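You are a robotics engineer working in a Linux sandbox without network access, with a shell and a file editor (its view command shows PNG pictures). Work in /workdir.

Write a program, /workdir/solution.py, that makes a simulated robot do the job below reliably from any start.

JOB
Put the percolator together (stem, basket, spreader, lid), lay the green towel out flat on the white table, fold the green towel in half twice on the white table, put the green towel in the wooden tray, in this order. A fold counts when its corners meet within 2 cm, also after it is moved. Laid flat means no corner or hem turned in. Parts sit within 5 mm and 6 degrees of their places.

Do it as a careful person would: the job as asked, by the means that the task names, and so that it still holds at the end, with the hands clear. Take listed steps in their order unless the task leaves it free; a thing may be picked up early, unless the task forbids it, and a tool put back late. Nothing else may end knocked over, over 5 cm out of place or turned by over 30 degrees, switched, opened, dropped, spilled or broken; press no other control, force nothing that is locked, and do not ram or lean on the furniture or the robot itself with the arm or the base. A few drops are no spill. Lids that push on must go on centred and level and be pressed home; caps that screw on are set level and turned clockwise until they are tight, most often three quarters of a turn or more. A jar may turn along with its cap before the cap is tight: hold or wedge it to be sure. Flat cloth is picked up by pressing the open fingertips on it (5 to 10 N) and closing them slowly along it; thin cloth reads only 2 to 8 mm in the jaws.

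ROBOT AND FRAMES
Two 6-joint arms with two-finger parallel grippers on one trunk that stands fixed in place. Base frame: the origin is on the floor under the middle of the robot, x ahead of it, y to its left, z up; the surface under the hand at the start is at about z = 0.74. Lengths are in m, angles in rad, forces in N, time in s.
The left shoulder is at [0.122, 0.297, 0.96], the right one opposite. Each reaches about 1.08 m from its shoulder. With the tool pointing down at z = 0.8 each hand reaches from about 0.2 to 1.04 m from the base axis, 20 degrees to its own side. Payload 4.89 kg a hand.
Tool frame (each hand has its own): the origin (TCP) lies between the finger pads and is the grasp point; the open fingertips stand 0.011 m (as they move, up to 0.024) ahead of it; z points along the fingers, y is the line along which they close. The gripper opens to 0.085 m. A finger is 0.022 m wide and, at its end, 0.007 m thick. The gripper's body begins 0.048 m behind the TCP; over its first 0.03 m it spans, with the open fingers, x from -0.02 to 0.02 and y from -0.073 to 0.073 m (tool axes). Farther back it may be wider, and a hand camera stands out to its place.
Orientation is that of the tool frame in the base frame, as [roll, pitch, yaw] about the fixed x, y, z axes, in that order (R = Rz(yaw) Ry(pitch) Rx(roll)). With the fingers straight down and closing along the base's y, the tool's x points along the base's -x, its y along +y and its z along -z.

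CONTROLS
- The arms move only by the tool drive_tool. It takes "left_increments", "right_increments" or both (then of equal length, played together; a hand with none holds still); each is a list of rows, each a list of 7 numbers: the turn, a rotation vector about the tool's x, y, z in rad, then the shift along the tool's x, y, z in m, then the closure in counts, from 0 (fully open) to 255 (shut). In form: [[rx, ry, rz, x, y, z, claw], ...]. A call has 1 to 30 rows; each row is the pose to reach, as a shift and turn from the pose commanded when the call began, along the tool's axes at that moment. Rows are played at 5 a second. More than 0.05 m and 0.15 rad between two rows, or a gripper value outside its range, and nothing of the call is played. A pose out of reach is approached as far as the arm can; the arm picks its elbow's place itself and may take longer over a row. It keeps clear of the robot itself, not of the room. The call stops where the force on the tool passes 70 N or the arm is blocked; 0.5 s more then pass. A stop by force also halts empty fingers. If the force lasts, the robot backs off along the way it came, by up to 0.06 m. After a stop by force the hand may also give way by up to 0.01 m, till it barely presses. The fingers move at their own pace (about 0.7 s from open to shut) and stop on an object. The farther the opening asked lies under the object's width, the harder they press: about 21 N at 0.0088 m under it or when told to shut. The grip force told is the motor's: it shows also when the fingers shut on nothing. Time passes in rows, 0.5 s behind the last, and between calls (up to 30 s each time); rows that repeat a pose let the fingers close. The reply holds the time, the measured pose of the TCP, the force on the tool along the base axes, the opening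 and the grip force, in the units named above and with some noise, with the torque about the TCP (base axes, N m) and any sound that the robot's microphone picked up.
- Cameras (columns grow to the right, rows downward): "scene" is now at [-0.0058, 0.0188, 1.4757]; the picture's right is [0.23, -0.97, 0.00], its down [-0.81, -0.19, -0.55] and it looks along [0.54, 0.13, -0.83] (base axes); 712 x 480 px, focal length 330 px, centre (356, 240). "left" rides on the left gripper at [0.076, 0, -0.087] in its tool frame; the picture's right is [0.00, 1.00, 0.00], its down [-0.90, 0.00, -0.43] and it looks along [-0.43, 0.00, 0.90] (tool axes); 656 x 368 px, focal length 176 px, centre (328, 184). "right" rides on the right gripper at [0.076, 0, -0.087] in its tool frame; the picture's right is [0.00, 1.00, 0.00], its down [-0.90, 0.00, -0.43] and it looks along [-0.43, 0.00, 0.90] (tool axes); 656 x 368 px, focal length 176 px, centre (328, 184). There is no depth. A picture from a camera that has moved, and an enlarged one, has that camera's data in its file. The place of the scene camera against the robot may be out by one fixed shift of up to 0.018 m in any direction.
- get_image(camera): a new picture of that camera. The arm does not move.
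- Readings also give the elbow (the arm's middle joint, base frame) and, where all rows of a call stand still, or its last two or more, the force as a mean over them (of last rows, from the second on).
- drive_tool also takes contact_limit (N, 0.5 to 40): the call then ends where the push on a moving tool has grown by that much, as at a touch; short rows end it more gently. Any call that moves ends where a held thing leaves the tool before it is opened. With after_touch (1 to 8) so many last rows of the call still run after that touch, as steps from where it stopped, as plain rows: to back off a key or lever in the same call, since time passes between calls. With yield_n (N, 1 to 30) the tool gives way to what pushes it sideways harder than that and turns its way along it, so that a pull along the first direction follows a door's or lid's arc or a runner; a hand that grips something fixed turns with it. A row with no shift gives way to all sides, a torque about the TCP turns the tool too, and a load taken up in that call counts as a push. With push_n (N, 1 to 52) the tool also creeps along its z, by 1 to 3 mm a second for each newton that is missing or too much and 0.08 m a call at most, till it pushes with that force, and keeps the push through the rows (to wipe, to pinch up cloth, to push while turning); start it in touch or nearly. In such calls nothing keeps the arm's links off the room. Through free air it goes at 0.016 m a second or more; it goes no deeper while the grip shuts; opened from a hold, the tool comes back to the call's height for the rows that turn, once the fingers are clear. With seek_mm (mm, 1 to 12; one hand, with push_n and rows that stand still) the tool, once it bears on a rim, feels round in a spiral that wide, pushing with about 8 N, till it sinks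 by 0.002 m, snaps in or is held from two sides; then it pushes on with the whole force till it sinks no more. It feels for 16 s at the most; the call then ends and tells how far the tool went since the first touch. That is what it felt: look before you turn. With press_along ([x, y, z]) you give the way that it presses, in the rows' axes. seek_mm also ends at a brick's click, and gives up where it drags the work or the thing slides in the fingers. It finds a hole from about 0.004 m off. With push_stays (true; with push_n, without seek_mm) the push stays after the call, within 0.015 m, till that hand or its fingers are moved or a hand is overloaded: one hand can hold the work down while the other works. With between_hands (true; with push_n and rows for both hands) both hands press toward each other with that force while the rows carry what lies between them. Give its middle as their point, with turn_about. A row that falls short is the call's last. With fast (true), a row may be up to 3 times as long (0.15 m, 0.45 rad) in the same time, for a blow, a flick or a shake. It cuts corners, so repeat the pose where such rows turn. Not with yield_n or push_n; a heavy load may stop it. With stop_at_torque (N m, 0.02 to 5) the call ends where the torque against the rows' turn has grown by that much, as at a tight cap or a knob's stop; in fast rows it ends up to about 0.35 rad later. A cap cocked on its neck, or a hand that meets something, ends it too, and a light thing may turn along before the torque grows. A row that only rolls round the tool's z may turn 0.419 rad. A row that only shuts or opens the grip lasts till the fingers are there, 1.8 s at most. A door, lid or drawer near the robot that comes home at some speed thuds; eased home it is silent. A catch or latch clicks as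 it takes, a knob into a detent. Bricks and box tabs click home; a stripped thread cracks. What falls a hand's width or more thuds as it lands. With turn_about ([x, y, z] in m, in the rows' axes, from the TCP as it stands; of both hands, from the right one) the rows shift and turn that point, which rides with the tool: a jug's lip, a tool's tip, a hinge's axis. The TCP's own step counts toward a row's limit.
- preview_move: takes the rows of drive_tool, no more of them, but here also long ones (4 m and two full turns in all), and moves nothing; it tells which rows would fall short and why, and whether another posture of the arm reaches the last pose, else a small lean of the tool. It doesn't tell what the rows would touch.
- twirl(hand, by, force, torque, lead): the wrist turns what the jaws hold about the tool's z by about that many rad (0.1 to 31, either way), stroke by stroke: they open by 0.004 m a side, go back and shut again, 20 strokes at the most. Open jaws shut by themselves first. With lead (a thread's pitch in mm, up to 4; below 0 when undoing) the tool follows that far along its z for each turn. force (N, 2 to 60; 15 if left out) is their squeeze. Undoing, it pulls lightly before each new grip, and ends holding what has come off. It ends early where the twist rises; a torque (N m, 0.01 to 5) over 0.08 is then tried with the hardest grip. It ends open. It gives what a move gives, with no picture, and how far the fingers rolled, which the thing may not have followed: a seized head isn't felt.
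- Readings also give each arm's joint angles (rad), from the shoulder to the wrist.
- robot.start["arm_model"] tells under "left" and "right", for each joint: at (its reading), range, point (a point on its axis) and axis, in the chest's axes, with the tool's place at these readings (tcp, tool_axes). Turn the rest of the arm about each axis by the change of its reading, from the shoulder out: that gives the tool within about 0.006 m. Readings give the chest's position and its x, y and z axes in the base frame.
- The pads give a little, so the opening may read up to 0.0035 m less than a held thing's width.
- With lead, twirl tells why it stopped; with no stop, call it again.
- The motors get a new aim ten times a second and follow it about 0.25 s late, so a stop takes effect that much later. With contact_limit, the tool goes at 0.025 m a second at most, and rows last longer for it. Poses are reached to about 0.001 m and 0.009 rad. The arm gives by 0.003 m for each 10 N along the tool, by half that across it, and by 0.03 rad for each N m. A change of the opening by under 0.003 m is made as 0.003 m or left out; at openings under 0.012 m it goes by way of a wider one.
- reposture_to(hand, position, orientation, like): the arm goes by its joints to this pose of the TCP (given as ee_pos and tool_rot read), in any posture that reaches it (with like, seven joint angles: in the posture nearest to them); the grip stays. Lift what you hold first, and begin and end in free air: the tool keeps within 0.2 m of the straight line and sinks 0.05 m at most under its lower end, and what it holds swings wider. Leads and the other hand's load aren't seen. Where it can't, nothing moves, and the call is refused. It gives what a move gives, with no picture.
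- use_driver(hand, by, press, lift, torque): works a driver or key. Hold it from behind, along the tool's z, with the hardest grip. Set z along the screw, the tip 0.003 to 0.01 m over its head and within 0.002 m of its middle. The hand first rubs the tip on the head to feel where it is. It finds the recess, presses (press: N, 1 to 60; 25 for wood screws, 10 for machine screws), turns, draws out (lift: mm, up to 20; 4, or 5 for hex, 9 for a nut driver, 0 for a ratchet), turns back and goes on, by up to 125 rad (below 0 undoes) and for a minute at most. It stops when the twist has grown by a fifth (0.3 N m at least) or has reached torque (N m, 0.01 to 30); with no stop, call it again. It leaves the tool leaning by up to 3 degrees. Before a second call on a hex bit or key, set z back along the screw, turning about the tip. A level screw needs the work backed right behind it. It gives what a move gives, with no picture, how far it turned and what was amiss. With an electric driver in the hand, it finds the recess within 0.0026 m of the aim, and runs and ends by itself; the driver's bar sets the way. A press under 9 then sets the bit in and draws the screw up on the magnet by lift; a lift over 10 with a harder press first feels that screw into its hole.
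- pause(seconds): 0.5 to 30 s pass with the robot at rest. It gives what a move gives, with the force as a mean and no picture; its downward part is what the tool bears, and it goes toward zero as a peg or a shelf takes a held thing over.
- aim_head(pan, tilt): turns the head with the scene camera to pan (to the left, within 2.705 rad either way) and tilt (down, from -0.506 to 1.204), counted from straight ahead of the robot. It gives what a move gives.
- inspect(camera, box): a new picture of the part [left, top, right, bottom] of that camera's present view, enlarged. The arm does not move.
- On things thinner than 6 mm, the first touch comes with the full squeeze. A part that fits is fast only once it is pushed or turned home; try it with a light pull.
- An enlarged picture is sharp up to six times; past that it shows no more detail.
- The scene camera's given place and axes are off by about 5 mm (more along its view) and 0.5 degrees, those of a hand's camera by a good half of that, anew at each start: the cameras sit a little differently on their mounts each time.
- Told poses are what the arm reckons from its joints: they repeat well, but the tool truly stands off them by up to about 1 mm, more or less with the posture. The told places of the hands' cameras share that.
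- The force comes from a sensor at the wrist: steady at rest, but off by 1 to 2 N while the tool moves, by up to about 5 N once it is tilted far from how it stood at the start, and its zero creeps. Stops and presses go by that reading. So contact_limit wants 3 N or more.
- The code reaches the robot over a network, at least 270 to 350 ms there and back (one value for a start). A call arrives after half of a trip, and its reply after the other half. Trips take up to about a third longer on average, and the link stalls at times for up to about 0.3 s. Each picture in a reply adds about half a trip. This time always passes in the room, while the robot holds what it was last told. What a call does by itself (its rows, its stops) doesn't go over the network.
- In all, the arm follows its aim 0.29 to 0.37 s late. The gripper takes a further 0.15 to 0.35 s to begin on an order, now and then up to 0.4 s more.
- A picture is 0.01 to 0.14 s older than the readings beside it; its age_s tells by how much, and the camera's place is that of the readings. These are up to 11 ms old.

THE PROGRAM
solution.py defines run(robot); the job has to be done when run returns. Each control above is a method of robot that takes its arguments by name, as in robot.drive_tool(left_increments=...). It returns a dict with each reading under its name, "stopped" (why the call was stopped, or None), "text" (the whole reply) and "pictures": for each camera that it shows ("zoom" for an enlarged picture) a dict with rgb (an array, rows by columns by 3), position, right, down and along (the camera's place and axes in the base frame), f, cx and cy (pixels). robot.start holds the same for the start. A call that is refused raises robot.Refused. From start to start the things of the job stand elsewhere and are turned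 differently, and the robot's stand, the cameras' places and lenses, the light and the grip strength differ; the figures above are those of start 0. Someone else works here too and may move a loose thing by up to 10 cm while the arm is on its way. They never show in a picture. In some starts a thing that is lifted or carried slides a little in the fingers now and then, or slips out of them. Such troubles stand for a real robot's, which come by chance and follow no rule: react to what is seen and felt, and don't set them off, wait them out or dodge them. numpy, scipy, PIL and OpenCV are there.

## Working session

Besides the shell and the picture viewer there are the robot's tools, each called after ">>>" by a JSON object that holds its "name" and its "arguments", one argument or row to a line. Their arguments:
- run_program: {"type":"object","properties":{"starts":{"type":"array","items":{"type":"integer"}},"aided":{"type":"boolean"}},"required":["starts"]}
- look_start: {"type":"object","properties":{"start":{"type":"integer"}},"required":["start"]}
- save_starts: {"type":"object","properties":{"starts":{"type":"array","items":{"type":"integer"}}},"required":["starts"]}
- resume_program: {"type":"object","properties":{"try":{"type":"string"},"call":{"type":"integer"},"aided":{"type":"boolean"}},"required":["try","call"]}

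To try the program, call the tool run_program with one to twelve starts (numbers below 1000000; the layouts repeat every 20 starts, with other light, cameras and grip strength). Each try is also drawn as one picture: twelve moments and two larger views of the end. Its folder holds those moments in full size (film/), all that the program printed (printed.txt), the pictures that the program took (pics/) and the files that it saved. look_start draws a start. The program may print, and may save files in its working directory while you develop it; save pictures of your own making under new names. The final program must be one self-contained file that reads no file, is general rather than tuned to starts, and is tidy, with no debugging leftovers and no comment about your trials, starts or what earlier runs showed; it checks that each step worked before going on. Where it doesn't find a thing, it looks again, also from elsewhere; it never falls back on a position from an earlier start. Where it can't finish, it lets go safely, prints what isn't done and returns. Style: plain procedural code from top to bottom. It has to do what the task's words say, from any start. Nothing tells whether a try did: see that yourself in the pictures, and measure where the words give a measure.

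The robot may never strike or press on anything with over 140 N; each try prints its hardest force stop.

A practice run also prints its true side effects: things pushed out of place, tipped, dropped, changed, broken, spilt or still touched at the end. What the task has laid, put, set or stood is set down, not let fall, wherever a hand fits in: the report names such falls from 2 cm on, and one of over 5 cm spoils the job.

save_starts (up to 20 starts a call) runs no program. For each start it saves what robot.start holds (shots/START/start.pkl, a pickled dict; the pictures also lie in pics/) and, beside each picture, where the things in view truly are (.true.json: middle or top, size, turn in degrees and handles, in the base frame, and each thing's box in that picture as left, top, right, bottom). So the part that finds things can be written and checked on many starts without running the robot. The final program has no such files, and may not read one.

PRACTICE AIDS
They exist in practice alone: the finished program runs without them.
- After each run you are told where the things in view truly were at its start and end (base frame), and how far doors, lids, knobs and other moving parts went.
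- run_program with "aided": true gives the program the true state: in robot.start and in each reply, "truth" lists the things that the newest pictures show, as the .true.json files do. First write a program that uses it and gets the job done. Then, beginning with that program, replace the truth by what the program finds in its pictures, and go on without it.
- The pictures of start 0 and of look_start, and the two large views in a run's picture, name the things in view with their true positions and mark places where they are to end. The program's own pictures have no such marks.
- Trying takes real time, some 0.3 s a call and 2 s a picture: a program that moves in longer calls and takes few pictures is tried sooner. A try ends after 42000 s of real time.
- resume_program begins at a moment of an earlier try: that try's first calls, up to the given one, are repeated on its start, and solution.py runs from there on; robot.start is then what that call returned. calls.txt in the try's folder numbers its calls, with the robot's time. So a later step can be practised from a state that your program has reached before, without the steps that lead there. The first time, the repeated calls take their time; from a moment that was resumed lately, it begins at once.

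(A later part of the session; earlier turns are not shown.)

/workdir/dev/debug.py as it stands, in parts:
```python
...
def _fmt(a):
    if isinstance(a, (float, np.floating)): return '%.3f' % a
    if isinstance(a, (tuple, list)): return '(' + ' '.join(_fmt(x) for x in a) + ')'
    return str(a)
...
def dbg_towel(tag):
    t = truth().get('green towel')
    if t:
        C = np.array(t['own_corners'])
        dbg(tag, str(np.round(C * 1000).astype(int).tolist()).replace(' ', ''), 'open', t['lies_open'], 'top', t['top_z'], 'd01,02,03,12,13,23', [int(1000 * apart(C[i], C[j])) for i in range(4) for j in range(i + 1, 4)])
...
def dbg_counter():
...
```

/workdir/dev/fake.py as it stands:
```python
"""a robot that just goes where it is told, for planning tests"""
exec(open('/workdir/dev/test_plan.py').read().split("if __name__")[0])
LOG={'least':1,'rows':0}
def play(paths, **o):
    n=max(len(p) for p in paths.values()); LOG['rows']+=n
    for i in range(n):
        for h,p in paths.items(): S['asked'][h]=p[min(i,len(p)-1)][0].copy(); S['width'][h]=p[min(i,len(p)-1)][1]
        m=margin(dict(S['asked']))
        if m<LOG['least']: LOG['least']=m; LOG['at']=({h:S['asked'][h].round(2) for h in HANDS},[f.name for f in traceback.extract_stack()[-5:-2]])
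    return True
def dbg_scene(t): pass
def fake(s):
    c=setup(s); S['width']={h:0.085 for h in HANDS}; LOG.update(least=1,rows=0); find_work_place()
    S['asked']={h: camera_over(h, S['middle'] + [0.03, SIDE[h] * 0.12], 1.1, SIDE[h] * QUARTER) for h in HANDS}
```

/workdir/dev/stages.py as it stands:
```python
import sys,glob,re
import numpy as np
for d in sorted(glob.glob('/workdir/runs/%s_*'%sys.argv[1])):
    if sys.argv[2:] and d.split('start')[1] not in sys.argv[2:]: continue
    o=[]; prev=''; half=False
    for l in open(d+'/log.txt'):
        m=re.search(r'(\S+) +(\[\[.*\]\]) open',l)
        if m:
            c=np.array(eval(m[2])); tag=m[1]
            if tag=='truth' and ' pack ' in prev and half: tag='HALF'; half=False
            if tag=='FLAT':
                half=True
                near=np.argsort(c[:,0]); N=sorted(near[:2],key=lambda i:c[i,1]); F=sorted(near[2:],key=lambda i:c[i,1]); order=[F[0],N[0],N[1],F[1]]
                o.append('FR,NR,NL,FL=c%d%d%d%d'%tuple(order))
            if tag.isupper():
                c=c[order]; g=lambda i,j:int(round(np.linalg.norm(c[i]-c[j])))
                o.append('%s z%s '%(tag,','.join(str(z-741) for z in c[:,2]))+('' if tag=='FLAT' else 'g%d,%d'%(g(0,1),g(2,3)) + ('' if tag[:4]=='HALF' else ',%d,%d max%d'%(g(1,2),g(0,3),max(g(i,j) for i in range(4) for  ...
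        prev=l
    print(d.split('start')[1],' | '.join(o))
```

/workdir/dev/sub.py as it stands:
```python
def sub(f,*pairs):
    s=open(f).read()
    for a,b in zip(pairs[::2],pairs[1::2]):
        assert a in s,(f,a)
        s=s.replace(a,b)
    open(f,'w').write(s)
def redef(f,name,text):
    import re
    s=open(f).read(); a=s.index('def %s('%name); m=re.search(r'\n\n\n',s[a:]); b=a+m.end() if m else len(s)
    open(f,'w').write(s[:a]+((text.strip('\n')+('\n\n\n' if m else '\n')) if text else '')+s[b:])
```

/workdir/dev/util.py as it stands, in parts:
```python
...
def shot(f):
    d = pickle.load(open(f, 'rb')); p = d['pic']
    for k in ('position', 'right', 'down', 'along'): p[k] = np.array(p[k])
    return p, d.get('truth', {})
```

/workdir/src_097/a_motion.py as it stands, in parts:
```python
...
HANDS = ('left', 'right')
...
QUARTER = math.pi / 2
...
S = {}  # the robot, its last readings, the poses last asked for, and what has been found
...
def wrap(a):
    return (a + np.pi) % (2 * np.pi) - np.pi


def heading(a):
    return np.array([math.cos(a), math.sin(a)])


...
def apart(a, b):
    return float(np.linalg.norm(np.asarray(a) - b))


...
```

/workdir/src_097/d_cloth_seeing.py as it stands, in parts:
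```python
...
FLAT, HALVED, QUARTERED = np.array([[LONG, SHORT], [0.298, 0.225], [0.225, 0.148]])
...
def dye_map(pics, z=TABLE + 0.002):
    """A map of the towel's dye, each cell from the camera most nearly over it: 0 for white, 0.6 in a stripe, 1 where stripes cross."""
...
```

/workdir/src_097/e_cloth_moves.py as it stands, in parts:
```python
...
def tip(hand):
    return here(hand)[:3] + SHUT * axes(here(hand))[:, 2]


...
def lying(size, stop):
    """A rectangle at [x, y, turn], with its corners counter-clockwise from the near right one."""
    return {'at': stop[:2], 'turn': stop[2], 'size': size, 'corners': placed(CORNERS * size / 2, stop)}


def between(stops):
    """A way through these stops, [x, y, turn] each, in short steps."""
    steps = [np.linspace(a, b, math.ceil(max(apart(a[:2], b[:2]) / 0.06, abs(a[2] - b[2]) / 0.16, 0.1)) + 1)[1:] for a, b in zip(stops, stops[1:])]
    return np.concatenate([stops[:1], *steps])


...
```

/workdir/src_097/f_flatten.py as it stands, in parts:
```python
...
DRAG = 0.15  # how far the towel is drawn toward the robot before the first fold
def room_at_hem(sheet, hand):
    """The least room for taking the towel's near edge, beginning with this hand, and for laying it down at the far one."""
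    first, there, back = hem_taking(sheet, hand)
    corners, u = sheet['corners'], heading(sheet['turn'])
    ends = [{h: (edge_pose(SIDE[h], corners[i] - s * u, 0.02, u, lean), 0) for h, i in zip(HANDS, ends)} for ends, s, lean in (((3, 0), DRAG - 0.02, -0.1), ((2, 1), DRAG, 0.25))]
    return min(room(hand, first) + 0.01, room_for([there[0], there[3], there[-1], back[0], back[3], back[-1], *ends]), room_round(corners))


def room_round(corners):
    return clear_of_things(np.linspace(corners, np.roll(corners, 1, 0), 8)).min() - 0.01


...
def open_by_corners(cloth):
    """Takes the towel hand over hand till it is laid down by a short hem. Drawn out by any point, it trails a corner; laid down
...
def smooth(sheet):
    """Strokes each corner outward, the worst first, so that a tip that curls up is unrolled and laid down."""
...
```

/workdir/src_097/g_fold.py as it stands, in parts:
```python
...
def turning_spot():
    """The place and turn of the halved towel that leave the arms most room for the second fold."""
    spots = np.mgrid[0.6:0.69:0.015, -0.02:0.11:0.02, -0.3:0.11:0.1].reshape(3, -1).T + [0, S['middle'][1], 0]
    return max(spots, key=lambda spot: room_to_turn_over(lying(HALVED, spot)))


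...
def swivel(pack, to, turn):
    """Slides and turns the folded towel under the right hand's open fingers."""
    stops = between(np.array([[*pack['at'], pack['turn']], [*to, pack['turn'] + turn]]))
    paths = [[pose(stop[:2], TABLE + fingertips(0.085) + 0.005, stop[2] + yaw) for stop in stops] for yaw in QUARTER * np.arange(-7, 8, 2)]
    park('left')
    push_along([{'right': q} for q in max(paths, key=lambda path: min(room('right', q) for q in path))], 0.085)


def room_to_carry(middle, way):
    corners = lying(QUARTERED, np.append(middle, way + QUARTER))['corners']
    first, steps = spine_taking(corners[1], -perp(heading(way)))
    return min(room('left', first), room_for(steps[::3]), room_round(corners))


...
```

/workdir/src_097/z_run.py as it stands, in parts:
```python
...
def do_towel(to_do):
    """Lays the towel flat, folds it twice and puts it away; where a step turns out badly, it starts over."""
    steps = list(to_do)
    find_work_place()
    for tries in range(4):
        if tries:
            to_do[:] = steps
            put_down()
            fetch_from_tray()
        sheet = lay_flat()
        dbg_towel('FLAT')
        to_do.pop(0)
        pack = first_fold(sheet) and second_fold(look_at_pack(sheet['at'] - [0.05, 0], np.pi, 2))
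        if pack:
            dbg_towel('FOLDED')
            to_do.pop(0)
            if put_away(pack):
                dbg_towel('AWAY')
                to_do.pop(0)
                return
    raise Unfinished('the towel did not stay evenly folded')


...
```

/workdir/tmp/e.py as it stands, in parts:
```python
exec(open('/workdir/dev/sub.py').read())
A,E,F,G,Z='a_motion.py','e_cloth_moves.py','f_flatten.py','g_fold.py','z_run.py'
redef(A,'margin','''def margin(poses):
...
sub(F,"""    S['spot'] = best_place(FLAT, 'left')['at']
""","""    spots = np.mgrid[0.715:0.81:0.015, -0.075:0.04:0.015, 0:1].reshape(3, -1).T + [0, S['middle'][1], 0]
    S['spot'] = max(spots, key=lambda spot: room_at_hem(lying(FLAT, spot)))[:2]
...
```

```bash
cd /workdir/src; python3 ../tmp/e.py; python3 - <<'E'
exec(open('/workdir/dev/sub.py').read())
sub('z_run.py',"                dbg_towel('AWAY')\n","                dbg_towel('AWAY')\n                dbg_counter()\n")
E
cd ..; python3 dev/build.py dev; cat > tmp/t1.py <<'E'
exec(open('/workdir/dev/fake.py').read())
import time
msgs=[]; dbg=lambda *a: msgs.append(a); dbg_snap=dbg_pinched=lambda *a:None
for s in range(20):
    t0=time.time(); fake(s); t0=time.time()-t0; ts=turning_spot()
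    pack=lying(QUARTERED,np.array([*(ts[:2]+0.075*heading(ts[2])),ts[2]-QUARTER])); msgs.clear()
    half=lying(HALVED,np.array([*(S['spot']+[0.115-DRAG,0]),-QUARTER]))
    sm=[]
    for P,i,l in ((half,2,2),(half,3,2),(pack,3,4)):
        smooth(P['corners'],i,l); sm.append([h for h in HANDS if apart(tip(h)[:2],P['corners'][i])<0.03])
    inward = wrap(2 * S['tray']['turn']) / 2 - QUARTER
    entry = S['tray']['at'] - 0.19 * heading(inward)
    way = max(inward + np.arange(-0.6, 0.61, 0.1), key=lambda w: min(0.03, room_to_carry(entry - 0.164 * heading(w), w)) - 0.02 * abs(w - inward))
    spot, turn = entry - 0.164 * heading(way), wrap(way + QUARTER - pack['turn'])
    o=[]; sweep=min(room_round(lying(QUARTERED,st)['corners'])+0.01 for st in between(np.array([[*pack['at'], pack['turn']], [*spot, pack['turn'] + turn]])))
    for k in range(3):
        stops = between(np.array([[*pack['at'], pack['turn']], [*spot, pack['turn'] + turn]]))
        swivel(pack,spot,turn); m=msgs[-1]; o.append((list(m[1])[0],int(m[2]),m[3]))
        if m[2]==m[3]: break
        pack=lying(QUARTERED,stops[m[2]-1]); turn=wrap(way + QUARTER - pack['turn'])
    print(s,'%.1fs'%t0,(S['spot']-[0,S['middle'][1]]).round(3),round(1000*room_at_hem(lying(FLAT,np.append(S['spot'],0)))),sm,o,'turn %.2f sweep %.3f'%(turn,sweep),round(LOG['least'],3))
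E
python3 tmp/t1.py
```

```text
2075 lines
UNDEFINED S0 in restore
unused: []
0 0.8s [ 0.745 -0.045] 44 [['right'], ['left'], ['left']] [('left', 13, 13)] turn 1.77 sweep 0.056 0.034
1 0.8s [0.73 0.03] 48 [['right'], ['left'], ['left']] [('right', 12, 12)] turn 1.67 sweep 0.088 0.017
2 0.8s [ 0.73 -0.03] 45 [['right'], ['left'], ['left']] [('left', 12, 12)] turn 1.68 sweep 0.076 0.027
3 0.8s [ 0.745 -0.06 ] 36 [['right'], ['left'], ['left']] [('left', 8, 8)] turn 1.02 sweep 0.116 0.041
4 0.8s [0.805 0.   ] 44 [['right'], ['left'], ['left']] [('right', 14, 14)] turn 1.96 sweep 0.040 0.028
5 0.8s [ 0.745 -0.03 ] 45 [['right'], ['left'], ['left']] [('left', 12, 12)] turn 1.71 sweep 0.115 0.023
6 0.8s [ 0.79 -0.06] 44 [['right'], ['left'], ['left']] [('left', 9, 9)] turn 1.13 sweep 0.121 0.019
7 0.8s [ 0.73  -0.075] 45 [['right'], ['left'], ['left']] [('left', 11, 11)] turn 1.59 sweep 0.074 0.033
8 0.8s [ 0.745 -0.06 ] 35 [['right'], ['left'], ['left']] [('left', 11, 11)] turn 1.46 sweep 0.046 0.036
9 0.8s [ 0.745 -0.075] 45 [['right'], ['left'], ['left']] [('right', 12, 12)] turn 1.75 sweep 0.086 0.056
10 0.8s [ 0.79  -0.045] 40 [['right'], ['left'], ['left']] [('right', 11, 11)] turn 1.55 sweep 0.117 0.012
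11 0.8s [ 0.73  -0.045] 48 [['right'], ['left'], ['left']] [('left', 10, 10)] turn 1.31 sweep 0.100 0.025
12 0.8s [ 0.73  -0.045] 47 [['right'], ['left'], ['left']] [('right', 11, 11)] turn 1.45 sweep 0.099 0.021
13 0.9s [ 0.73  -0.075] 45 [['right'], ['left'], ['left']] [('left', 13, 13)] turn 1.78 sweep 0.072 0.031
14 0.8s [ 0.73 -0.06] 45 [['right'], ['left'], ['left']] [('right', 13, 13)] turn 1.90 sweep 0.067 0.047
15 0.8s [ 0.76  -0.015] 45 [['right'], ['left'], ['left']] [('right', 12, 12)] turn 1.72 sweep 0.050 0.008
16 0.8s [ 0.775 -0.045] 45 [['right'], ['left'], ['left']] [('left', 10, 10)] turn 1.38 sweep 0.128 0.019
17 0.8s [ 0.775 -0.045] 45 [['right'], ['left'], ['left']] [('left', 13, 13)] turn 1.84 sweep 0.056 0.019
18 0.9s [ 0.745 -0.015] 44 [['right'], ['left'], ['left']] [('right', 14, 14)] turn 1.93 sweep 0.087 0.047
19 0.8s [ 0.805 -0.045] 45 [['right'], ['left'], ['left']] [('right', 11, 11)] turn 1.46 sweep 0.090 0.014
```

```bash
cd /workdir/src; python3 - <<'E'
exec(open('/workdir/dev/sub.py').read())
sub('f_flatten.py',"np.mgrid[0.715:0.81:0.015, -0.075:0.04:0.015, 0:1]","np.mgrid[0.73:0.77:0.015, -0.06:0.04:0.015, 0:1]")
E
cd ..; python3 dev/build.py dev; python3 tmp/t1.py | cut -c1-32 | paste - - - -; cat > tmp/t2.py <<'E'
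exec(open('/workdir/dev/fake.py').read())
import pickle
dbg=lambda *a: print(*[_fmt(x) for x in a]); dbg_snap=dbg_pinched=dbg_corners=lambda *a:None
has_cloth=lambda *h:True; still_there=lambda *a:True; opening=lambda h:S['width'][h]
d='/workdir/runs/097_start149/shot%03d.pkl'
fake(9); S['last']={'left_force':0,'right_force':0}
cloth=dye_map([shot(d%46),shot(d%47)])
n=[47]
def picture(*a):
    n[0]+=1; return shot(d%min(n[0],49))
_st=stretch; spans=iter([0.5,0.27])
def stretch(hold):
    h,_=_st(hold); s=next(spans); return dict(h,hands={k:(math.copysign(s/2,b),y) for k,(b,y) in h['hands'].items()}),s
open_by_corners(cloth)
E
python3 tmp/t2.py | cut -c1-200
```

```text
2075 lines
UNDEFINED S0 in restore
unused: []
0 0.3s [ 0.745 -0.045] 44 [['rig	1 0.3s [0.73 0.03] 48 [['right']	2 0.3s [ 0.73 -0.03] 45 [['right	3 0.3s [ 0.745 -0.06 ] 36 [['rig
4 0.3s [ 0.745 -0.06 ] 41 [['rig	5 0.3s [ 0.745 -0.03 ] 45 [['rig	6 0.2s [ 0.76  -0.045] 43 [['rig	7 0.2s [ 0.73 -0.06] 45 [['right
8 0.3s [ 0.745 -0.06 ] 35 [['rig	9 0.3s [ 0.76 -0.03] 41 [['right	10 0.3s [ 0.76  -0.045] 35 [['ri	11 0.3s [ 0.73  -0.045] 48 [['ri
12 0.3s [ 0.73  -0.045] 47 [['ri	13 0.3s [ 0.73 -0.06] 44 [['righ	14 0.3s [ 0.73 -0.06] 45 [['righ	15 0.3s [ 0.76  -0.015] 45 [['ri
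16 0.3s [ 0.745 -0.03 ] 45 [['ri	17 0.3s [ 0.745 -0.03 ] 45 [['ri	18 0.3s [ 0.745 -0.015] 44 [['ri	19 0.3s [ 0.745 -0.015] 45 [['ri
  first {'worth': 1.0408578078744373, 'hand': 'right', 'pose': array([ 0.5628, -0.1705,  0.7693, -1.5159,  0.    ,  0.    ]), 'point': -2.2881903987869956, 'score': 0.9411760930039869}
  lay 0.164 end [ 0.925 -0.2  ] way -0.785 margin 0.026
  next {'worth': 1.0202721159655257, 'hand': 'left', 'pose': array([0.7783, 0.1484, 0.7693, 0.8952, 0.    , 0.    ]), 'point': 1.7053363354292037, 'score': 0.9081761783064823}
  taut 0.550 0 0 0.0000 0.0000
  lay 0.014 end [0.5  0.02] way 3.142 margin 0.030
  next {'worth': 1.2730004453615043, 'hand': 'left', 'pose': array([ 0.6558, -0.037 ,  0.7693,  0.5174,  0.    ,  0.    ]), 'point': -0.2627442450176162, 'score': 1.1608978467736393}
  taut 0.550 0 0 0.0000 0.0000
  lay 0.168 end [0.925 0.   ] way 0.000 margin 0.052
```

>>> {"name": "run_program", "arguments": {
  "starts": [160,162,163,164,166,167,168,169,171,172,173,176],
  "aided": true
}}

```text
start 160: the program ran to its end; ended at 1982 s after 777 calls; force stops 0; side effects: green towel is still touched; picture: runs/098_start160/film.png
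truly, at the start (base frame, m): pump stem middle [0.611, 0.65, 0.811], turned 152.0 degrees; coffee basket middle [0.445, 0.648, 0.769], turned 88.0 degrees; spreader disc middle [0.333, 0.6, 0.757], turned -102.0 degrees; percolator lid middle [0.339, 0.403, 0.765], turned -118.0 degrees; green towel middle [0.541, 0.255, 0.757], its own corners [[0.518, 0.381, 0.741], [0.453, 0.284, 0.741], [0.621, 0.194, 0.741], [0.587, 0.373, 0.741]], 31% lying open; white table top [0.675, 0.145, 0.74], turned -90.0 degrees; linen tray top [0.554, -0.25, 0.745], turned -73.0 degrees; percolator pot middle [0.546, 0.485, 0.814], turned -90.0 degrees; draining board middle [0.475, 0.545, 0.744], turned -90.0 degrees; wooden tray middle [0.554, -0.25, 0.754], turned -73.0 degrees
truly, at the end (base frame, m): pump stem middle [0.535, 0.484, 0.815], turned 164.0 degrees; coffee basket middle [0.535, 0.485, 0.833], turned 100.0 degrees; spreader disc middle [0.535, 0.485, 0.861], turned -89.0 degrees; percolator lid middle [0.535, 0.483, 0.89], turned -118.0 degrees; green towel middle [0.675, 0.222, 0.743], its own corners [[0.807, 0.348, 0.746], [0.809, 0.346, 0.746], [0.518, 0.31, 0.744], [0.515, 0.307, 0.741]], 49% lying open; white table top [0.675, 0.145, 0.74], turned -90.0 degrees; linen tray top [0.554, -0.25, 0.745], turned -73.0 degrees; wooden tray middle [0.554, -0.25, 0.754], turned -73.0 degrees; percolator pot middle [0.546, 0.484, 0.814], turned -90.0 degrees; draining board middle [0.475, 0.545, 0.744], turned -90.0 degrees
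 time.time() - _T0 > LIMIT: raise TimeoutError('real time')
                                  ^^^^^^^^^^^^^^^^^^^^^^^^^^^^^^^
TimeoutError: real time

start 162: the program ran to its end; ended at 854 s after 379 calls; force stops 0; side effects: none; picture: runs/098_start162/film.png
truly, at the start (base frame, m): pump stem middle [0.648, 0.604, 0.811], turned -35.0 degrees; coffee basket middle [0.478, 0.563, 0.769], turned -90.0 degrees; spreader disc middle [0.361, 0.549, 0.757], turned 91.0 degrees; percolator lid middle [0.33, 0.403, 0.767], turned 21.0 degrees; green towel middle [0.541, 0.205, 0.757], its own corners [[0.518, 0.331, 0.741], [0.453, 0.234, 0.741], [0.621, 0.144, 0.741], [0.587, 0.323, 0.741]], 31% lying open; white table top [0.675, 0.095, 0.74], turned -90.0 degrees; linen tray top [0.498, -0.316, 0.745], turned -84.0 degrees; percolator pot middle [0.546, 0.435, 0.814], turned -90.0 degrees; draining board middle [0.475, 0.495, 0.744], turned -90.0 degrees
truly, at the end (base frame, m): pump stem middle [0.535, 0.434, 0.815], turned -36.0 degrees; coffee basket middle [0.534, 0.434, 0.833], turned -90.0 degrees; spreader disc middle [0.535, 0.434, 0.861], turned 91.0 degrees; percolator lid middle [0.534, 0.435, 0.89], turned 21.0 degrees; green towel middle [0.501, -0.31, 0.749], its own corners [[0.389, -0.251, 0.756], [0.39, -0.247, 0.749], [0.389, -0.247, 0.747], [0.388, -0.25, 0.746]], 25% lying open; white table top [0.675, 0.095, 0.74], turned -90.0 degrees; linen tray top [0.498, -0.316, 0.745], turned -84.0 degrees; percolator pot middle [0.546, 0.435, 0.814], turned -90.0 degrees; draining board middle [0.475, 0.495, 0.744], turned -90.0 degrees; wooden tray middle [0.498, -0.316, 0.754], turned -84.0 degrees
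The job is done.

start 163: the program ran to its end; ended at 879 s after 379 calls; force stops 0; side effects: green towel is still touched; picture: runs/098_start163/film.png
truly, at the start (base frame, m): pump stem middle [0.713, 0.704, 0.811], turned 17.0 degrees; coffee basket middle [0.579, 0.681, 0.769], turned -165.0 degrees; spreader disc middle [0.425, 0.707, 0.757], turned 50.0 degrees; percolator lid middle [0.468, 0.497, 0.767], turned 98.0 degrees; green towel middle [0.641, 0.305, 0.757], its own corners [[0.618, 0.431, 0.741], [0.553, 0.334, 0.741], [0.721, 0.244, 0.741], [0.687, 0.423, 0.741]], 31% lying open; white table top [0.775, 0.195, 0.74], turned -90.0 degrees; linen tray top [0.643, -0.222, 0.745], turned -116.0 degrees; percolator pot middle [0.646, 0.535, 0.814], turned -90.0 degrees; draining board middle [0.575, 0.595, 0.744], turned -90.0 degrees
truly, at the end (base frame, m): pump stem middle [0.634, 0.534, 0.815], turned 17.0 degrees; coffee basket middle [0.634, 0.534, 0.833], turned -166.0 degrees; spreader disc middle [0.634, 0.533, 0.861], turned 45.0 degrees; percolator lid middle [0.636, 0.535, 0.89], turned 98.0 degrees; green towel middle [0.38, -0.418, 0.797], its own corners [[0.379, -0.415, 1.04], [0.318, -0.34, 0.628], [0.357, -0.344, 0.626], [0.416, -0.48, 0.777]], 12% lying open; white table top [0.775, 0.195, 0.74], turned -90.0 degrees; linen tray top [0.643, -0.222, 0.745], turned -116.0 degrees; percolator pot middle [0.646, 0.535, 0.814], turned -90.0 degrees; draining board middle [0.575, 0.595, 0.744], turned -90.0 degrees; wooden tray middle [0.643, -0.222, 0.754], turned -116.0 degrees
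The job is done.

start 164: the program ran to its end; ended at 911 s after 387 calls; force stops 0; side effects: green towel is still touched; picture: runs/098_start164/film.png
truly, at the start (base frame, m): pump stem middle [0.718, 0.541, 0.811], turned 51.0 degrees; coffee basket middle [0.571, 0.498, 0.769], turned 19.0 degrees; spreader disc middle [0.436, 0.52, 0.757], turned -17.0 degrees; percolator lid middle [0.458, 0.327, 0.767], turned -175.0 degrees; green towel middle [0.641, 0.155, 0.757], its own corners [[0.618, 0.281, 0.741], [0.553, 0.184, 0.741], [0.721, 0.094, 0.741], [0.687, 0.273, 0.741]], 31% lying open; white table top [0.775, 0.045, 0.74], turned -90.0 degrees; linen tray top [0.597, -0.373, 0.745], turned -79.0 degrees; percolator pot middle [0.646, 0.385, 0.814], turned -90.0 degrees; draining board middle [0.575, 0.445, 0.744], turned -90.0 degrees
truly, at the end (base frame, m): pump stem middle [0.629, 0.386, 0.815], turned 62.0 degrees; coffee basket middle [0.629, 0.386, 0.833], turned 30.0 degrees; spreader disc middle [0.629, 0.386, 0.861], turned -1.0 degrees; percolator lid middle [0.632, 0.386, 0.89], turned -176.0 degrees; green towel middle [0.442, -0.415, 0.827], its own corners [[0.38, -0.413, 1.044], [0.46, -0.293, 0.746], [0.454, -0.293, 0.746], [0.355, -0.363, 0.775]], 18% lying open; white table top [0.775, 0.045, 0.74], turned -90.0 degrees; linen tray top [0.597, -0.373, 0.745], turned -79.0 degrees; percolator pot middle [0.642, 0.386, 0.814], turned -91.0 degrees; draining board middle [0.575, 0.445, 0.744], turned -90.0 degrees; wooden tray middle [0.597, -0.373, 0.754], turned -79.0 degrees
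The job is done.

start 166: the program ran to its end; ended at 866 s after 379 calls; force stops 0; side effects: none; picture: runs/098_start166/film.png
truly, at the start (base frame, m): pump stem middle [0.697, 0.618, 0.811], turned -133.0 degrees; coffee basket middle [0.531, 0.682, 0.767], turned 149.0 degrees; spreader disc middle [0.409, 0.672, 0.757], turned -102.0 degrees; percolator lid middle [0.372, 0.437, 0.765], turned -134.0 degrees; green towel middle [0.591, 0.255, 0.757], its own corners [[0.568, 0.381, 0.741], [0.503, 0.284, 0.741], [0.671, 0.194, 0.741], [0.637, 0.373, 0.741]], 31% lying open; white table top [0.725, 0.145, 0.74], turned -90.0 degrees; linen tray top [0.528, -0.253, 0.745], turned -115.0 degrees; wooden tray middle [0.528, -0.253, 0.754], turned -115.0 degrees
truly, at the end (base frame, m): pump stem middle [0.584, 0.485, 0.815], turned -134.0 degrees; coffee basket middle [0.584, 0.485, 0.833], turned 149.0 degrees; spreader disc middle [0.584, 0.484, 0.861], turned -101.0 degrees; percolator lid middle [0.585, 0.485, 0.89], turned -132.0 degrees; green towel middle [0.533, -0.25, 0.749], its own corners [[0.457, -0.146, 0.753], [0.459, -0.143, 0.75], [0.458, -0.143, 0.748], [0.461, -0.147, 0.746]], 26% lying open; white table top [0.725, 0.145, 0.74], turned -90.0 degrees; linen tray top [0.528, -0.253, 0.745], turned -115.0 degrees; percolator pot middle [0.596, 0.485, 0.814], turned -90.0 degrees; draining board middle [0.525, 0.545, 0.744], turned -90.0 degrees; wooden tray middle [0.528, -0.253, 0.754], turned -115.0 degrees
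The job is done.

start 167: the program ran to its end; ended at 855 s after 381 calls; force stops 0; side effects: none; picture: runs/098_start167/film.png
truly, at the start (base frame, m): pump stem middle [0.618, 0.629, 0.811], turned 64.0 degrees; coffee basket middle [0.478, 0.613, 0.769], turned -90.0 degrees; spreader disc middle [0.349, 0.668, 0.757], turned 135.0 degrees; percolator lid middle [0.344, 0.436, 0.767], turned 95.0 degrees; green towel middle [0.541, 0.255, 0.757], its own corners [[0.518, 0.381, 0.741], [0.453, 0.284, 0.741], [0.621, 0.194, 0.741], [0.587, 0.373, 0.741]], 31% lying open; white table top [0.675, 0.145, 0.74], turned -90.0 degrees; linen tray top [0.503, -0.29, 0.745], turned -83.0 degrees; percolator pot middle [0.546, 0.485, 0.814], turned -90.0 degrees; draining board middle [0.475, 0.545, 0.744], turned -90.0 degrees
truly, at the end (base frame, m): pump stem middle [0.535, 0.484, 0.815], turned 64.0 degrees; coffee basket middle [0.535, 0.484, 0.833], turned -90.0 degrees; spreader disc middle [0.535, 0.483, 0.861], turned 135.0 degrees; percolator lid middle [0.535, 0.485, 0.89], turned 95.0 degrees; green towel middle [0.511, -0.284, 0.749], its own corners [[0.394, -0.228, 0.752], [0.393, -0.224, 0.75], [0.396, -0.223, 0.749], [0.399, -0.224, 0.747]], 26% lying open; white table top [0.675, 0.145, 0.74], turned -90.0 degrees; linen tray top [0.503, -0.29, 0.745], turned -83.0 degrees; percolator pot middle [0.546, 0.485, 0.814], turned -90.0 degrees; draining board middle [0.475, 0.545, 0.744], turned -90.0 degrees; wooden tray middle [0.503, -0.29, 0.754], turned -83.0 degrees
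The job is done.

start 168: the program ran to its end; ended at 2428 s after 1003 calls; force stops 0; side effects: green towel is still touched; picture: runs/098_start168/film.png
truly, at the start (base frame, m): pump stem middle [0.787, 0.689, 0.811], turned 74.0 degrees; coffee basket middle [0.643, 0.685, 0.769], turned 94.0 degrees; spreader disc middle [0.496, 0.708, 0.757], turned -25.0 degrees; percolator lid middle [0.466, 0.507, 0.767], turned -52.0 degrees; green towel middle [0.691, 0.305, 0.757], its own corners [[0.668, 0.431, 0.741], [0.603, 0.334, 0.741], [0.771, 0.244, 0.741], [0.737, 0.423, 0.741]], 31% lying open; white table top [0.825, 0.195, 0.74], turned -90.0 degrees; linen tray top [0.609, -0.187, 0.745], turned -79.0 degrees; wooden tray middle [0.609, -0.187, 0.754], turned -79.0 degrees; draining board middle [0.625, 0.595, 0.744], turned -90.0 degrees
truly, at the end (base frame, m): pump stem middle [0.686, 0.542, 0.815], turned 74.0 degrees; coffee basket middle [0.686, 0.542, 0.833], turned 90.0 degrees; spreader disc middle [0.686, 0.541, 0.861], turned -24.0 degrees; percolator lid middle [0.686, 0.541, 0.89], turned -50.0 degrees; green towel middle [0.577, 0.166, 0.743], its own corners [[0.473, 0.245, 0.744], [0.476, 0.242, 0.742], [0.47, 0.234, 0.746], [0.471, 0.246, 0.745]], 27% lying open; white table top [0.825, 0.195, 0.74], turned -90.0 degrees; linen tray top [0.609, -0.187, 0.745], turned -79.0 degrees; wooden tray middle [0.609, -0.187, 0.754], turned -79.0 degrees; percolator pot middle [0.697, 0.541, 0.814], turned -90.0 degrees
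 time.time() - _T0 > LIMIT: raise TimeoutError('real time')
                                  ^^^^^^^^^^^^^^^^^^^^^^^^^^^^^^^
TimeoutError: real time

start 169: the program ran to its end; ended at 861 s after 379 calls; force stops 0; side effects: none; picture: runs/098_start169/film.png
truly, at the start (base frame, m): pump stem middle [0.684, 0.534, 0.811], turned 102.0 degrees; coffee basket middle [0.578, 0.513, 0.769], turned -90.0 degrees; spreader disc middle [0.442, 0.568, 0.757], turned -47.0 degrees; percolator lid middle [0.447, 0.302, 0.765], turned 103.0 degrees; green towel middle [0.641, 0.155, 0.757], its own corners [[0.618, 0.281, 0.741], [0.553, 0.184, 0.741], [0.721, 0.094, 0.741], [0.687, 0.273, 0.741]], 31% lying open; white table top [0.775, 0.045, 0.74], turned -90.0 degrees; linen tray top [0.638, -0.388, 0.745], turned -91.0 degrees; percolator pot middle [0.646, 0.385, 0.814], turned -90.0 degrees; draining board middle [0.575, 0.445, 0.744], turned -90.0 degrees; wooden tray middle [0.638, -0.388, 0.754], turned -91.0 degrees
truly, at the end (base frame, m): pump stem middle [0.63, 0.384, 0.815], turned 100.0 degrees; coffee basket middle [0.631, 0.384, 0.833], turned -93.0 degrees; spreader disc middle [0.63, 0.383, 0.861], turned -49.0 degrees; percolator lid middle [0.632, 0.385, 0.89], turned 102.0 degrees; green towel middle [0.644, -0.381, 0.749], its own corners [[0.533, -0.314, 0.755], [0.539, -0.308, 0.748], [0.537, -0.309, 0.747], [0.536, -0.31, 0.746]], 26% lying open; white table top [0.775, 0.045, 0.74], turned -90.0 degrees; linen tray top [0.638, -0.388, 0.745], turned -91.0 degrees; percolator pot middle [0.642, 0.384, 0.814], turned -93.0 degrees; draining board middle [0.575, 0.445, 0.744], turned -90.0 degrees; wooden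 tray middle [0.638, -0.388, 0.754], turned -91.0 degrees
The job is done.

start 171: the program ran to its end; ended at 953 s after 401 calls; force stops 0; side effects: none; picture: runs/098_start171/film.png
truly, at the start (base frame, m): pump stem middle [0.588, 0.564, 0.811], turned 146.0 degrees; coffee basket middle [0.442, 0.565, 0.769], turned -5.0 degrees; spreader disc middle [0.322, 0.584, 0.755], turned 170.0 degrees; percolator lid middle [0.329, 0.338, 0.767], turned 93.0 degrees; green towel middle [0.491, 0.155, 0.757], its own corners [[0.468, 0.281, 0.741], [0.403, 0.184, 0.741], [0.571, 0.094, 0.741], [0.537, 0.273, 0.741]], 31% lying open; white table top [0.625, 0.045, 0.74], turned -90.0 degrees; linen tray top [0.472, -0.373, 0.745], turned -105.0 degrees; percolator pot middle [0.496, 0.385, 0.814], turned -90.0 degrees; draining board middle [0.425, 0.445, 0.744], turned -90.0 degrees; wooden tray middle [0.472, -0.373, 0.754], turned -105.0 degrees
truly, at the end (base frame, m): pump stem middle [0.486, 0.385, 0.815], turned 156.0 degrees; coffee basket middle [0.486, 0.384, 0.833], turned 1.0 degrees; spreader disc middle [0.486, 0.384, 0.861], turned 164.0 degrees; percolator lid middle [0.486, 0.385, 0.89], turned 93.0 degrees; green towel middle [0.48, -0.372, 0.749], its own corners [[0.39, -0.278, 0.751], [0.394, -0.272, 0.749], [0.395, -0.274, 0.747], [0.401, -0.276, 0.746]], 26% lying open; white table top [0.625, 0.045, 0.74], turned -90.0 degrees; linen tray top [0.472, -0.373, 0.745], turned -105.0 degrees; percolator pot middle [0.495, 0.385, 0.814], turned -91.0 degrees; draining board middle [0.425, 0.445, 0.744], turned -90.0 degrees; wooden tray middle [0.472, -0.373, 0.754], turned -105.0 degrees
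The job is done.

start 172: the program ran to its end; ended at 1374 s after 582 calls; force stops 0; side effects: none; picture: runs/098_start172/film.png
truly, at the start (base frame, m): pump stem middle [0.611, 0.521, 0.811], turned 158.0 degrees; coffee basket middle [0.482, 0.582, 0.767], turned 79.0 degrees; spreader disc middle [0.314, 0.514, 0.757], turned -69.0 degrees; percolator lid middle [0.376, 0.305, 0.765], turned -97.0 degrees; green towel middle [0.541, 0.155, 0.757], its own corners [[0.518, 0.281, 0.741], [0.453, 0.184, 0.741], [0.621, 0.094, 0.741], [0.587, 0.273, 0.741]], 31% lying open; white table top [0.675, 0.045, 0.74], turned -90.0 degrees; linen tray top [0.484, -0.353, 0.745], turned -97.0 degrees; percolator pot middle [0.546, 0.385, 0.814], turned -90.0 degrees; draining board middle [0.475, 0.445, 0.744], turned -90.0 degrees; wooden tray middle [0.484, -0.353, 0.754], turned -97.0 degrees
truly, at the end (base frame, m): pump stem middle [0.535, 0.382, 0.815], turned 157.0 degrees; coffee basket middle [0.535, 0.382, 0.833], turned 79.0 degrees; spreader disc middle [0.535, 0.382, 0.861], turned -73.0 degrees; percolator lid middle [0.535, 0.383, 0.89], turned -96.0 degrees; green towel middle [0.485, -0.351, 0.75], its own corners [[0.384, -0.271, 0.746], [0.381, -0.276, 0.747], [0.384, -0.262, 0.748], [0.376, -0.291, 0.753]], 26% lying open; white table top [0.675, 0.045, 0.74], turned -90.0 degrees; linen tray top [0.484, -0.353, 0.745], turned -97.0 degrees; percolator pot middle [0.546, 0.383, 0.814], turned -91.0 degrees; draining board middle [0.475, 0.445, 0.744], turned -90.0 degrees; wooden tray middle [0.484, -0.353, 0.754], turned -97.0 degrees
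The job is done.

start 173: the program ran to its end; ended at 941 s after 414 calls; force stops 0; side effects: none; picture: runs/098_start173/film.png
truly, at the start (base frame, m): pump stem middle [0.712, 0.628, 0.81], turned -153.0 degrees; coffee basket middle [0.561, 0.667, 0.769], turned -105.0 degrees; spreader disc middle [0.359, 0.645, 0.757], turned 116.0 degrees; percolator lid middle [0.385, 0.451, 0.767], turned -161.0 degrees; green towel middle [0.591, 0.255, 0.757], its own corners [[0.567, 0.382, 0.741], [0.503, 0.284, 0.741], [0.671, 0.194, 0.741], [0.637, 0.373, 0.741]], 31% lying open; white table top [0.725, 0.145, 0.74], turned -90.0 degrees; linen tray top [0.586, -0.297, 0.745], turned -78.0 degrees; percolator pot middle [0.595, 0.485, 0.814], turned -90.0 degrees; draining board middle [0.525, 0.545, 0.744], turned -90.0 degrees; wooden tray middle [0.586, -0.297, 0.754], turned -78.0 degrees
truly, at the end (base frame, m): pump stem middle [0.584, 0.484, 0.815], turned -155.0 degrees; coffee basket middle [0.585, 0.483, 0.833], turned -123.0 degrees; spreader disc middle [0.585, 0.483, 0.861], turned 117.0 degrees; percolator lid middle [0.585, 0.486, 0.89], turned -161.0 degrees; green towel middle [0.572, -0.289, 0.749], its own corners [[0.448, -0.251, 0.755], [0.455, -0.234, 0.756], [0.447, -0.243, 0.748], [0.457, -0.238, 0.746]], 26% lying open; white table top [0.725, 0.145, 0.74], turned -90.0 degrees; linen tray top [0.586, -0.297, 0.745], turned -78.0 degrees; percolator pot middle [0.596, 0.485, 0.814], turned -90.0 degrees; draining board middle [0.525, 0.545, 0.744], turned -90.0 degrees; wooden tray middle [0.586, -0.297, 0.754], turned -78.0 degrees
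The job is done.

start 176: the program ran to its end; ended at 876 s after 379 calls; force stops 0; side effects: green towel is still touched; picture: runs/098_start176/film.png
truly, at the start (base frame, m): pump stem middle [0.719, 0.608, 0.809], turned 80.0 degrees; coffee basket middle [0.535, 0.616, 0.769], turned -96.0 degrees; spreader disc middle [0.379, 0.624, 0.756], turned 160.0 degrees; percolator lid middle [0.416, 0.391, 0.767], turned -164.0 degrees; green towel middle [0.591, 0.205, 0.757], its own corners [[0.568, 0.331, 0.741], [0.503, 0.234, 0.741], [0.671, 0.144, 0.741], [0.637, 0.323, 0.741]], 31% lying open; white table top [0.725, 0.095, 0.74], turned -90.0 degrees; linen tray top [0.625, -0.33, 0.745], turned -101.0 degrees; percolator pot middle [0.596, 0.435, 0.814], turned -90.0 degrees; draining board middle [0.525, 0.495, 0.744], turned -90.0 degrees
truly, at the end (base frame, m): pump stem middle [0.587, 0.438, 0.815], turned 77.0 degrees; coffee basket middle [0.586, 0.438, 0.833], turned -93.0 degrees; spreader disc middle [0.586, 0.438, 0.861], turned 157.0 degrees; percolator lid middle [0.588, 0.438, 0.89], turned -164.0 degrees; green towel middle [0.447, -0.386, 0.841], its own corners [[0.371, -0.403, 1.039], [0.529, -0.252, 0.756], [0.521, -0.256, 0.755], [0.418, -0.43, 0.786]], 16% lying open; white table top [0.725, 0.095, 0.74], turned -90.0 degrees; linen tray top [0.625, -0.33, 0.745], turned -101.0 degrees; percolator pot middle [0.597, 0.438, 0.814], turned -92.0 degrees; draining board middle [0.525, 0.495, 0.744], turned -90.0 degrees; wooden tray middle [0.625, -0.33, 0.754], turned -101.0 degrees
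The job is done.
```

```bash
cd /workdir; python3 dev/brief.py 098; python3 dev/stages.py 098
```

```text
160 lid@117 | #39@120 .28 T44 T26 | #43@174 .91 nh.95 {1/c3:0 z2 b.02 h.62 s19,2/c0:10 z2 b.73 h.63 s29,3/c1:1 z16 b.02 h.03 s13} AGAIN-1 STOP@197(short  0.002 0.005) | #50@206 .17 STOP@211(lost) empty@213 STOP@218(lost) T39 T37 nextNone | #57@276 .58 nh.54 T50 T35 nextNone | #64@338 .66 nh.58 T50 T35 T48 T39 | #72@437 .27 T50 T35 nextNone | #79@499 .59 nh.65 T47 T33 T49 T22 | #85@593 .75 nh.94 AGAIN-1 slide | #90@632 .92 nh.94 {1/c1:10 z1 b.73 h.33 s18,2/c2:1 z9 b.00 h.02 s6} smooth | #96@653 .93 nh.94 {1/c1:11 z1 b.70 h.31 s14,2/c2:2 z8 b.00 h.03 s3} AGAIN1 slide | #101@692 .93 nh.94 {0/c1:11 z12 b.63 h.28 s6} smooth | #107@712 .94 nh.95 {0/c1:6 z12 b.05 h.06 s2} FLAT@712 P#115[296 295 226 224] smooth P#119[295 298 227 226] slide P#121[298 297 227 226] | TimeoutError: real time 7012s
162 lid@116 | #39@119 .28 T43 T24 | #43@173 .91 nh.95 {0/c2:1 z8 b.01 h.03 s14,1/c3:0 z1 b.05 h.23 s29,2/c0:8 z1 b.33 h.24 s19} AGAIN-1 slide | #48@212 .93 nh.95 {} smooth | #54@232 .94 nh.95 {} FLAT@232 P#62[295 295 225 224] smooth P#66[296 296 225 223] slide P#68[298 296 226 222] P#73[229 296 225 154] P#79[230 230 147 147] smooth P#82[230 231 147 148] FOLDED@327(7 8 8 3 6 2) P#85[228 228 148 150] P#91[216 224 132 149] AWAY@362(7 7 8 3 6 2) 2614s
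163 lid@116 | #39@119 .28 T42 T26 | #43@173 .85 nh.94 AGAIN-1 slide | #48@212 .93 nh.96 {} smooth | #54@232 .94 nh.96 {} FLAT@232 P#62[299 291 228 225] smooth P#66[298 291 226 224] slide P#68[303 292 221 225] P#73[232 295 230 162] P#79[226 223 149 147] smooth P#82[226 223 149 147] FOLDED@327(7 8 12 2 10 8) P#85[226 225 149 149] P#91[220 224 149 148] AWAY@362(9 11 13 2 9 8) 2681s
164 lid@125 | #43@128 .28 T42 T26 | #47@182 .87 nh.94 AGAIN-1 slide | #52@221 .94 nh.95 {} smooth | #58@241 .94 nh.95 {} FLAT@241 P#66[296 296 226 222] smooth P#70[298 296 226 222] slide P#72[299 296 227 226] P#77[224 296 226 166] P#83[233 231 147 147] smooth P#86[231 230 147 147] FOLDED@335(6 7 9 3 7 4) P#89[229 227 148 148] P#95[219 225 144 147] AWAY@370(9 9 9 3 6 4) 2756s
166 lid@116 | #39@119 .28 T42 T26 | #43@173 .86 nh.95 AGAIN-1 slide | #48@212 .93 nh.94 {} smooth | #54@232 .93 nh.95 {} FLAT@232 P#62[296 292 226 222] smooth P#66[295 298 225 223] slide P#68[300 297 221 224] P#73[228 298 228 165] P#79[229 228 147 145] smooth P#82[229 229 148 149] FOLDED@327(2 4 8 2 8 6) P#85[230 228 149 149] P#91[220 225 149 147] AWAY@362(6 6 7 1 6 5) 2653s
167 lid@116 | #39@119 .28 T42 T27 | #43@173 .86 nh.95 AGAIN-1 slide | #48@212 .94 nh.95 {1/c3:10 z12 b.35 h.15 s8} smooth | #54@232 .95 nh.95 {1/c3:5 z8 b.01 h.07 s4} FLAT@232 P#62[298 295 226 221] smooth P#66[298 295 227 221] slide P#68[302 296 224 224] P#73[233 297 231 162] P#79[231 231 147 147] smooth P#82[232 230 147 147] FOLDED@328(2 4 6 3 6 3) P#85[227 230 151 147] P#91[220 223 145 147] AWAY@364(4 5 7 3 6 3) 2657s
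168 lid@122 | #42@125 .28 T42 T26 STOP@172(short  0.012 0.020) | #46@178 .86 nh.94 AGAIN-1 slide | #51@216 .94 nh.95 {} smooth | #57@236 .94 nh.95 {} slide | #59@247 .94 nh.96 {} FLAT@247 P#67[298 297 225 226] smooth P#71[298 298 225 227] slide P#73[296 298 224 226] P#78[299 297 225 227] empty@324 P#83[298 298 226 227] empty@341 P#88[299 298 225 227] P#93[227 298 226 165] P#99[229 229 144 140] smooth P#102[228 230 146 144] FOLDED@394(3 5 7 8 6 8) P#105[224 225 148 169] | #108@413 .24 T44 T37 T22 | #113@487 .69 nh.65 T45 T26 | #117@542 .84 nh.94 AGAIN-1 slide | #122@581 .94 nh.95 {} smooth | #128@601 .95 nh.95 {} FLAT@601 P#136[297 291 227 224] smooth P#140[298 292 227 224] slide P#142[299 291 225 224] P#147[230 293 229 159] P#153[231 235 148 142] smooth P#156[232 235 148 142] FOLDED@696(9 12 15 5 7 4) P#159[229 233 148 143] P#161[229 232 148 144] P#163[230 232 148 145] P#165[229 232 148 145] P#167[228 232 147 146] | #170@755 .23 T47 T26 | #174@810 .86 nh.94 AGAIN-1 slide | #179@849 .95 nh.94 {1/c1:11 z14 b.46 h.19 s6} smooth | #185@869 .95 nh.94 {1/c1:7 z11 b.15 h.07 s5} slide | #187@880 .95 nh.95 {1/c1:7 z11 b.21 h.09 s5} FLAT@880 P#195[298 294 229 226] smooth P#199[297 296 228 226] slide P#201[295 297 229 228] P#206[223 299 227 165] P#212[229 230 146 147] smooth P#215[229 229 147 147] FOLDED@976(4 5 3 8 8 4) P#218[229 225 148 150] P#220[228 226 148 151] | TimeoutError: real time 7008s
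169 lid@116 | #39@119 .28 T42 T26 | #43@173 .86 nh.95 AGAIN-1 slide | #48@212 .93 nh.95 {3/c1:1 z1 b.52 h.24 s12} smooth | #54@232 .94 nh.95 {} FLAT@232 P#62[297 293 224 221] smooth P#66[298 294 224 224] slide P#68[297 293 224 225] P#73[232 294 225 154] P#79[231 231 145 146] smooth P#82[231 232 143 146] FOLDED@327(10 9 11 2 2 2) P#85[230 228 147 148] P#91[222 226 144 146] AWAY@362(12 12 13 2 3 1) 2654s
171 lid@138 | #48@141 .28 T42 T26 | #52@195 .86 nh.95 AGAIN-1 slide | #57@234 .93 nh.96 {3/c1:1 z11 b.01 h.04 s8} smooth | #63@254 .94 nh.96 {} FLAT@254 P#71[298 291 227 222] smooth P#75[299 293 227 221] slide P#77[300 294 220 224] P#82[227 296 228 163] P#88[229 225 149 148] smooth P#91[229 226 148 147] FOLDED@349(7 7 13 5 9 8) P#94[228 228 149 149] P#100[221 226 148 147] AWAY@384(9 8 11 3 9 6) 2813s
172 lid@116 | #39@119 .28 T38 T23 | #43@173 .66 nh.75 T49 T33 T45 T24 | #49@266 .64 nh.62 T50 T23 | #53@321 .80 nh.83 T46 T25 | #57@376 .75 nh.91 AGAIN-1 slide | #62@415 .93 nh.94 {} smooth | #68@435 .94 nh.94 {2/c3:4 z9 b.00 h.05 s1} FLAT@435 P#76[295 297 224 225] smooth P#80[294 297 225 225] slide P#82[294 296 220 224] P#87[226 298 225 165] P#93[229 229 143 146] smooth P#96[230 231 145 148] FOLDED@530(3 13 6 16 7 12) P#99[230 228 143 148] P#105[217 228 150 155] AWAY@565(5 8 22 13 16 29) 4582s
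173 lid@150 | #52@153 .28 T43 T26 | #56@207 .85 nh.93 AGAIN-1 slide | #61@246 .92 nh.94 {3/c1:9 z23 b.88 h.56 s22} smooth | #67@267 .93 nh.95 {3/c1:2 z16 b.04 h.03 s11} FLAT@267 P#75[296 290 226 222] smooth P#79[295 292 225 222] slide P#81[303 293 221 224] P#86[224 294 228 165] P#92[228 227 147 146] smooth P#95[229 227 146 147] FOLDED@362(17 7 15 15 10 10) P#98[229 228 147 147] P#104[217 228 147 150] AWAY@397(17 10 17 14 10 10) 2702s
176 lid@116 | #39@119 .28 T42 T26 | #43@173 .86 nh.95 AGAIN-1 slide | #48@212 .94 nh.95 {} smooth | #54@232 .94 nh.95 {} FLAT@232 P#62[296 293 229 222] smooth P#66[296 292 228 222] slide P#68[300 292 224 224] P#73[230 294 227 160] P#79[231 232 145 148] smooth P#82[229 231 148 149] FOLDED@327(3 5 10 5 10 5) P#85[227 230 148 148] P#91[218 224 149 149] AWAY@362(7 7 8 3 8 4) 2608s
160 FR,NR,NL,FL=c0123 | FLAT z5,11,2,0  | HALF z0,2,4,0 g5,4
162 FR,NR,NL,FL=c3210 | FLAT z0,4,0,0  | HALF z0,1,8,0 g2,9 | FOLDED z0,1,3,8 g2,8,4,9 max9 | AWAY z5,6,8,13 g2,7,4,8 max8 | BENT z5,6,8,14 g3,8,3,9 max9 | BENT z5,6,8,15 g3,8,2,10 max10
163 FR,NR,NL,FL=c3210 | FLAT z2,2,0,0  | HALF z0,0,2,0 g8,5 | FOLDED z0,2,3,10 g8,7,2,13 max13 | AWAY z5,7,8,15 g8,10,2,14 max14 | BENT z5,7,7,81 g9,74,2,77 max77 | BENT z5,6,7,81 g8,77,6,78 max78
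164 FR,NR,NL,FL=c3210 | FLAT z5,0,0,0  | HALF z2,4,5,0 g3,6 | FOLDED z0,2,3,9 g5,7,3,10 max10 | AWAY z5,7,8,14 g4,9,3,10 max10 | BENT z5,7,8,81 g5,73,2,76 max76 | BENT z5,7,8,82 g4,75,2,78 max78
166 FR,NR,NL,FL=c3210 | FLAT z3,0,1,3  | HALF z1,3,6,3 g3,4 | FOLDED z0,2,4,6 g7,2,2,9 max9 | AWAY z5,7,8,12 g5,6,1,7 max7 | BENT z5,7,8,12 g5,6,1,8 max8 | BENT z5,7,9,12 g5,5,2,8 max8
167 FR,NR,NL,FL=c3210 | FLAT z7,0,0,0  | HALF z6,8,1,0 g5,3 | FOLDED z1,2,4,5 g3,2,4,7 max7 | AWAY z6,8,10,11 g4,4,3,8 max8 | BENT z6,8,9,11 g4,5,3,8 max8 | BENT z6,8,9,11 g4,5,3,8 max8
168 FR,NR,NL,FL=c0123 | FLAT z1,0,0,0  | HALF z0,2,7,0 g4,8 | FOLDED z0,2,3,7 g4,8,8,8 max8 | FR,NR,NL,FL=c3210 | FLAT z0,0,1,0  | HALF z0,9,5,0 g10,5 | FOLDED z0,2,2,9 g4,9,5,16 max16 | FR,NR,NL,FL=c1032 | FLAT z10,1,0,0  | HALF z7,10,7,0 g7,7 | FOLDED z0,2,3,5 g5,4,3,9 max9
169 FR,NR,NL,FL=c3210 | FLAT z0,6,0,0  | HALF z0,2,13,0 g4,15 | FOLDED z0,2,2,11 g2,10,2,12 max12 | AWAY z5,6,8,16 g2,12,2,13 max13 | BENT z5,7,8,14 g2,10,2,10 max10 | BENT z5,6,7,14 g2,11,2,10 max11
171 FR,NR,NL,FL=c3210 | FLAT z2,0,5,0  | HALF z1,1,5,0 g10,6 | FOLDED z0,1,4,8 g9,7,5,13 max13 | AWAY z5,7,9,12 g7,10,3,12 max12 | BENT z5,7,8,11 g7,7,2,12 max12 | BENT z5,6,8,10 g6,7,3,12 max12
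172 FR,NR,NL,FL=c0123 | FLAT z0,0,0,8  | HALF z0,2,5,3 g4,7 | FOLDED z0,2,0,3 g4,13,16,6 max16 | AWAY z5,6,6,13 g6,29,14,22 max29 | BENT z5,6,8,11 g5,32,14,23 max32 | BENT z5,6,7,12 g6,30,14,23 max30
173 FR,NR,NL,FL=c3210 | FLAT z3,4,15,0  | HALF z0,0,1,0 g11,4 | FOLDED z0,2,9,8 g10,18,16,15 max18 | AWAY z5,7,15,14 g11,18,15,17 max18 | BENT z5,7,15,13 g10,19,15,17 max19 | BENT z5,7,15,14 g11,18,14,18 max18
176 FR,NR,NL,FL=c3210 | FLAT z4,2,4,2  | HALF z0,2,2,0 g6,3 | FOLDED z0,2,6,7 g6,3,5,10 max10 | AWAY z6,8,11,12 g5,7,4,8 max8 | BENT z5,7,10,11 g5,11,3,10 max11 | BENT z6,7,10,79 g4,70,4,74 max74
```

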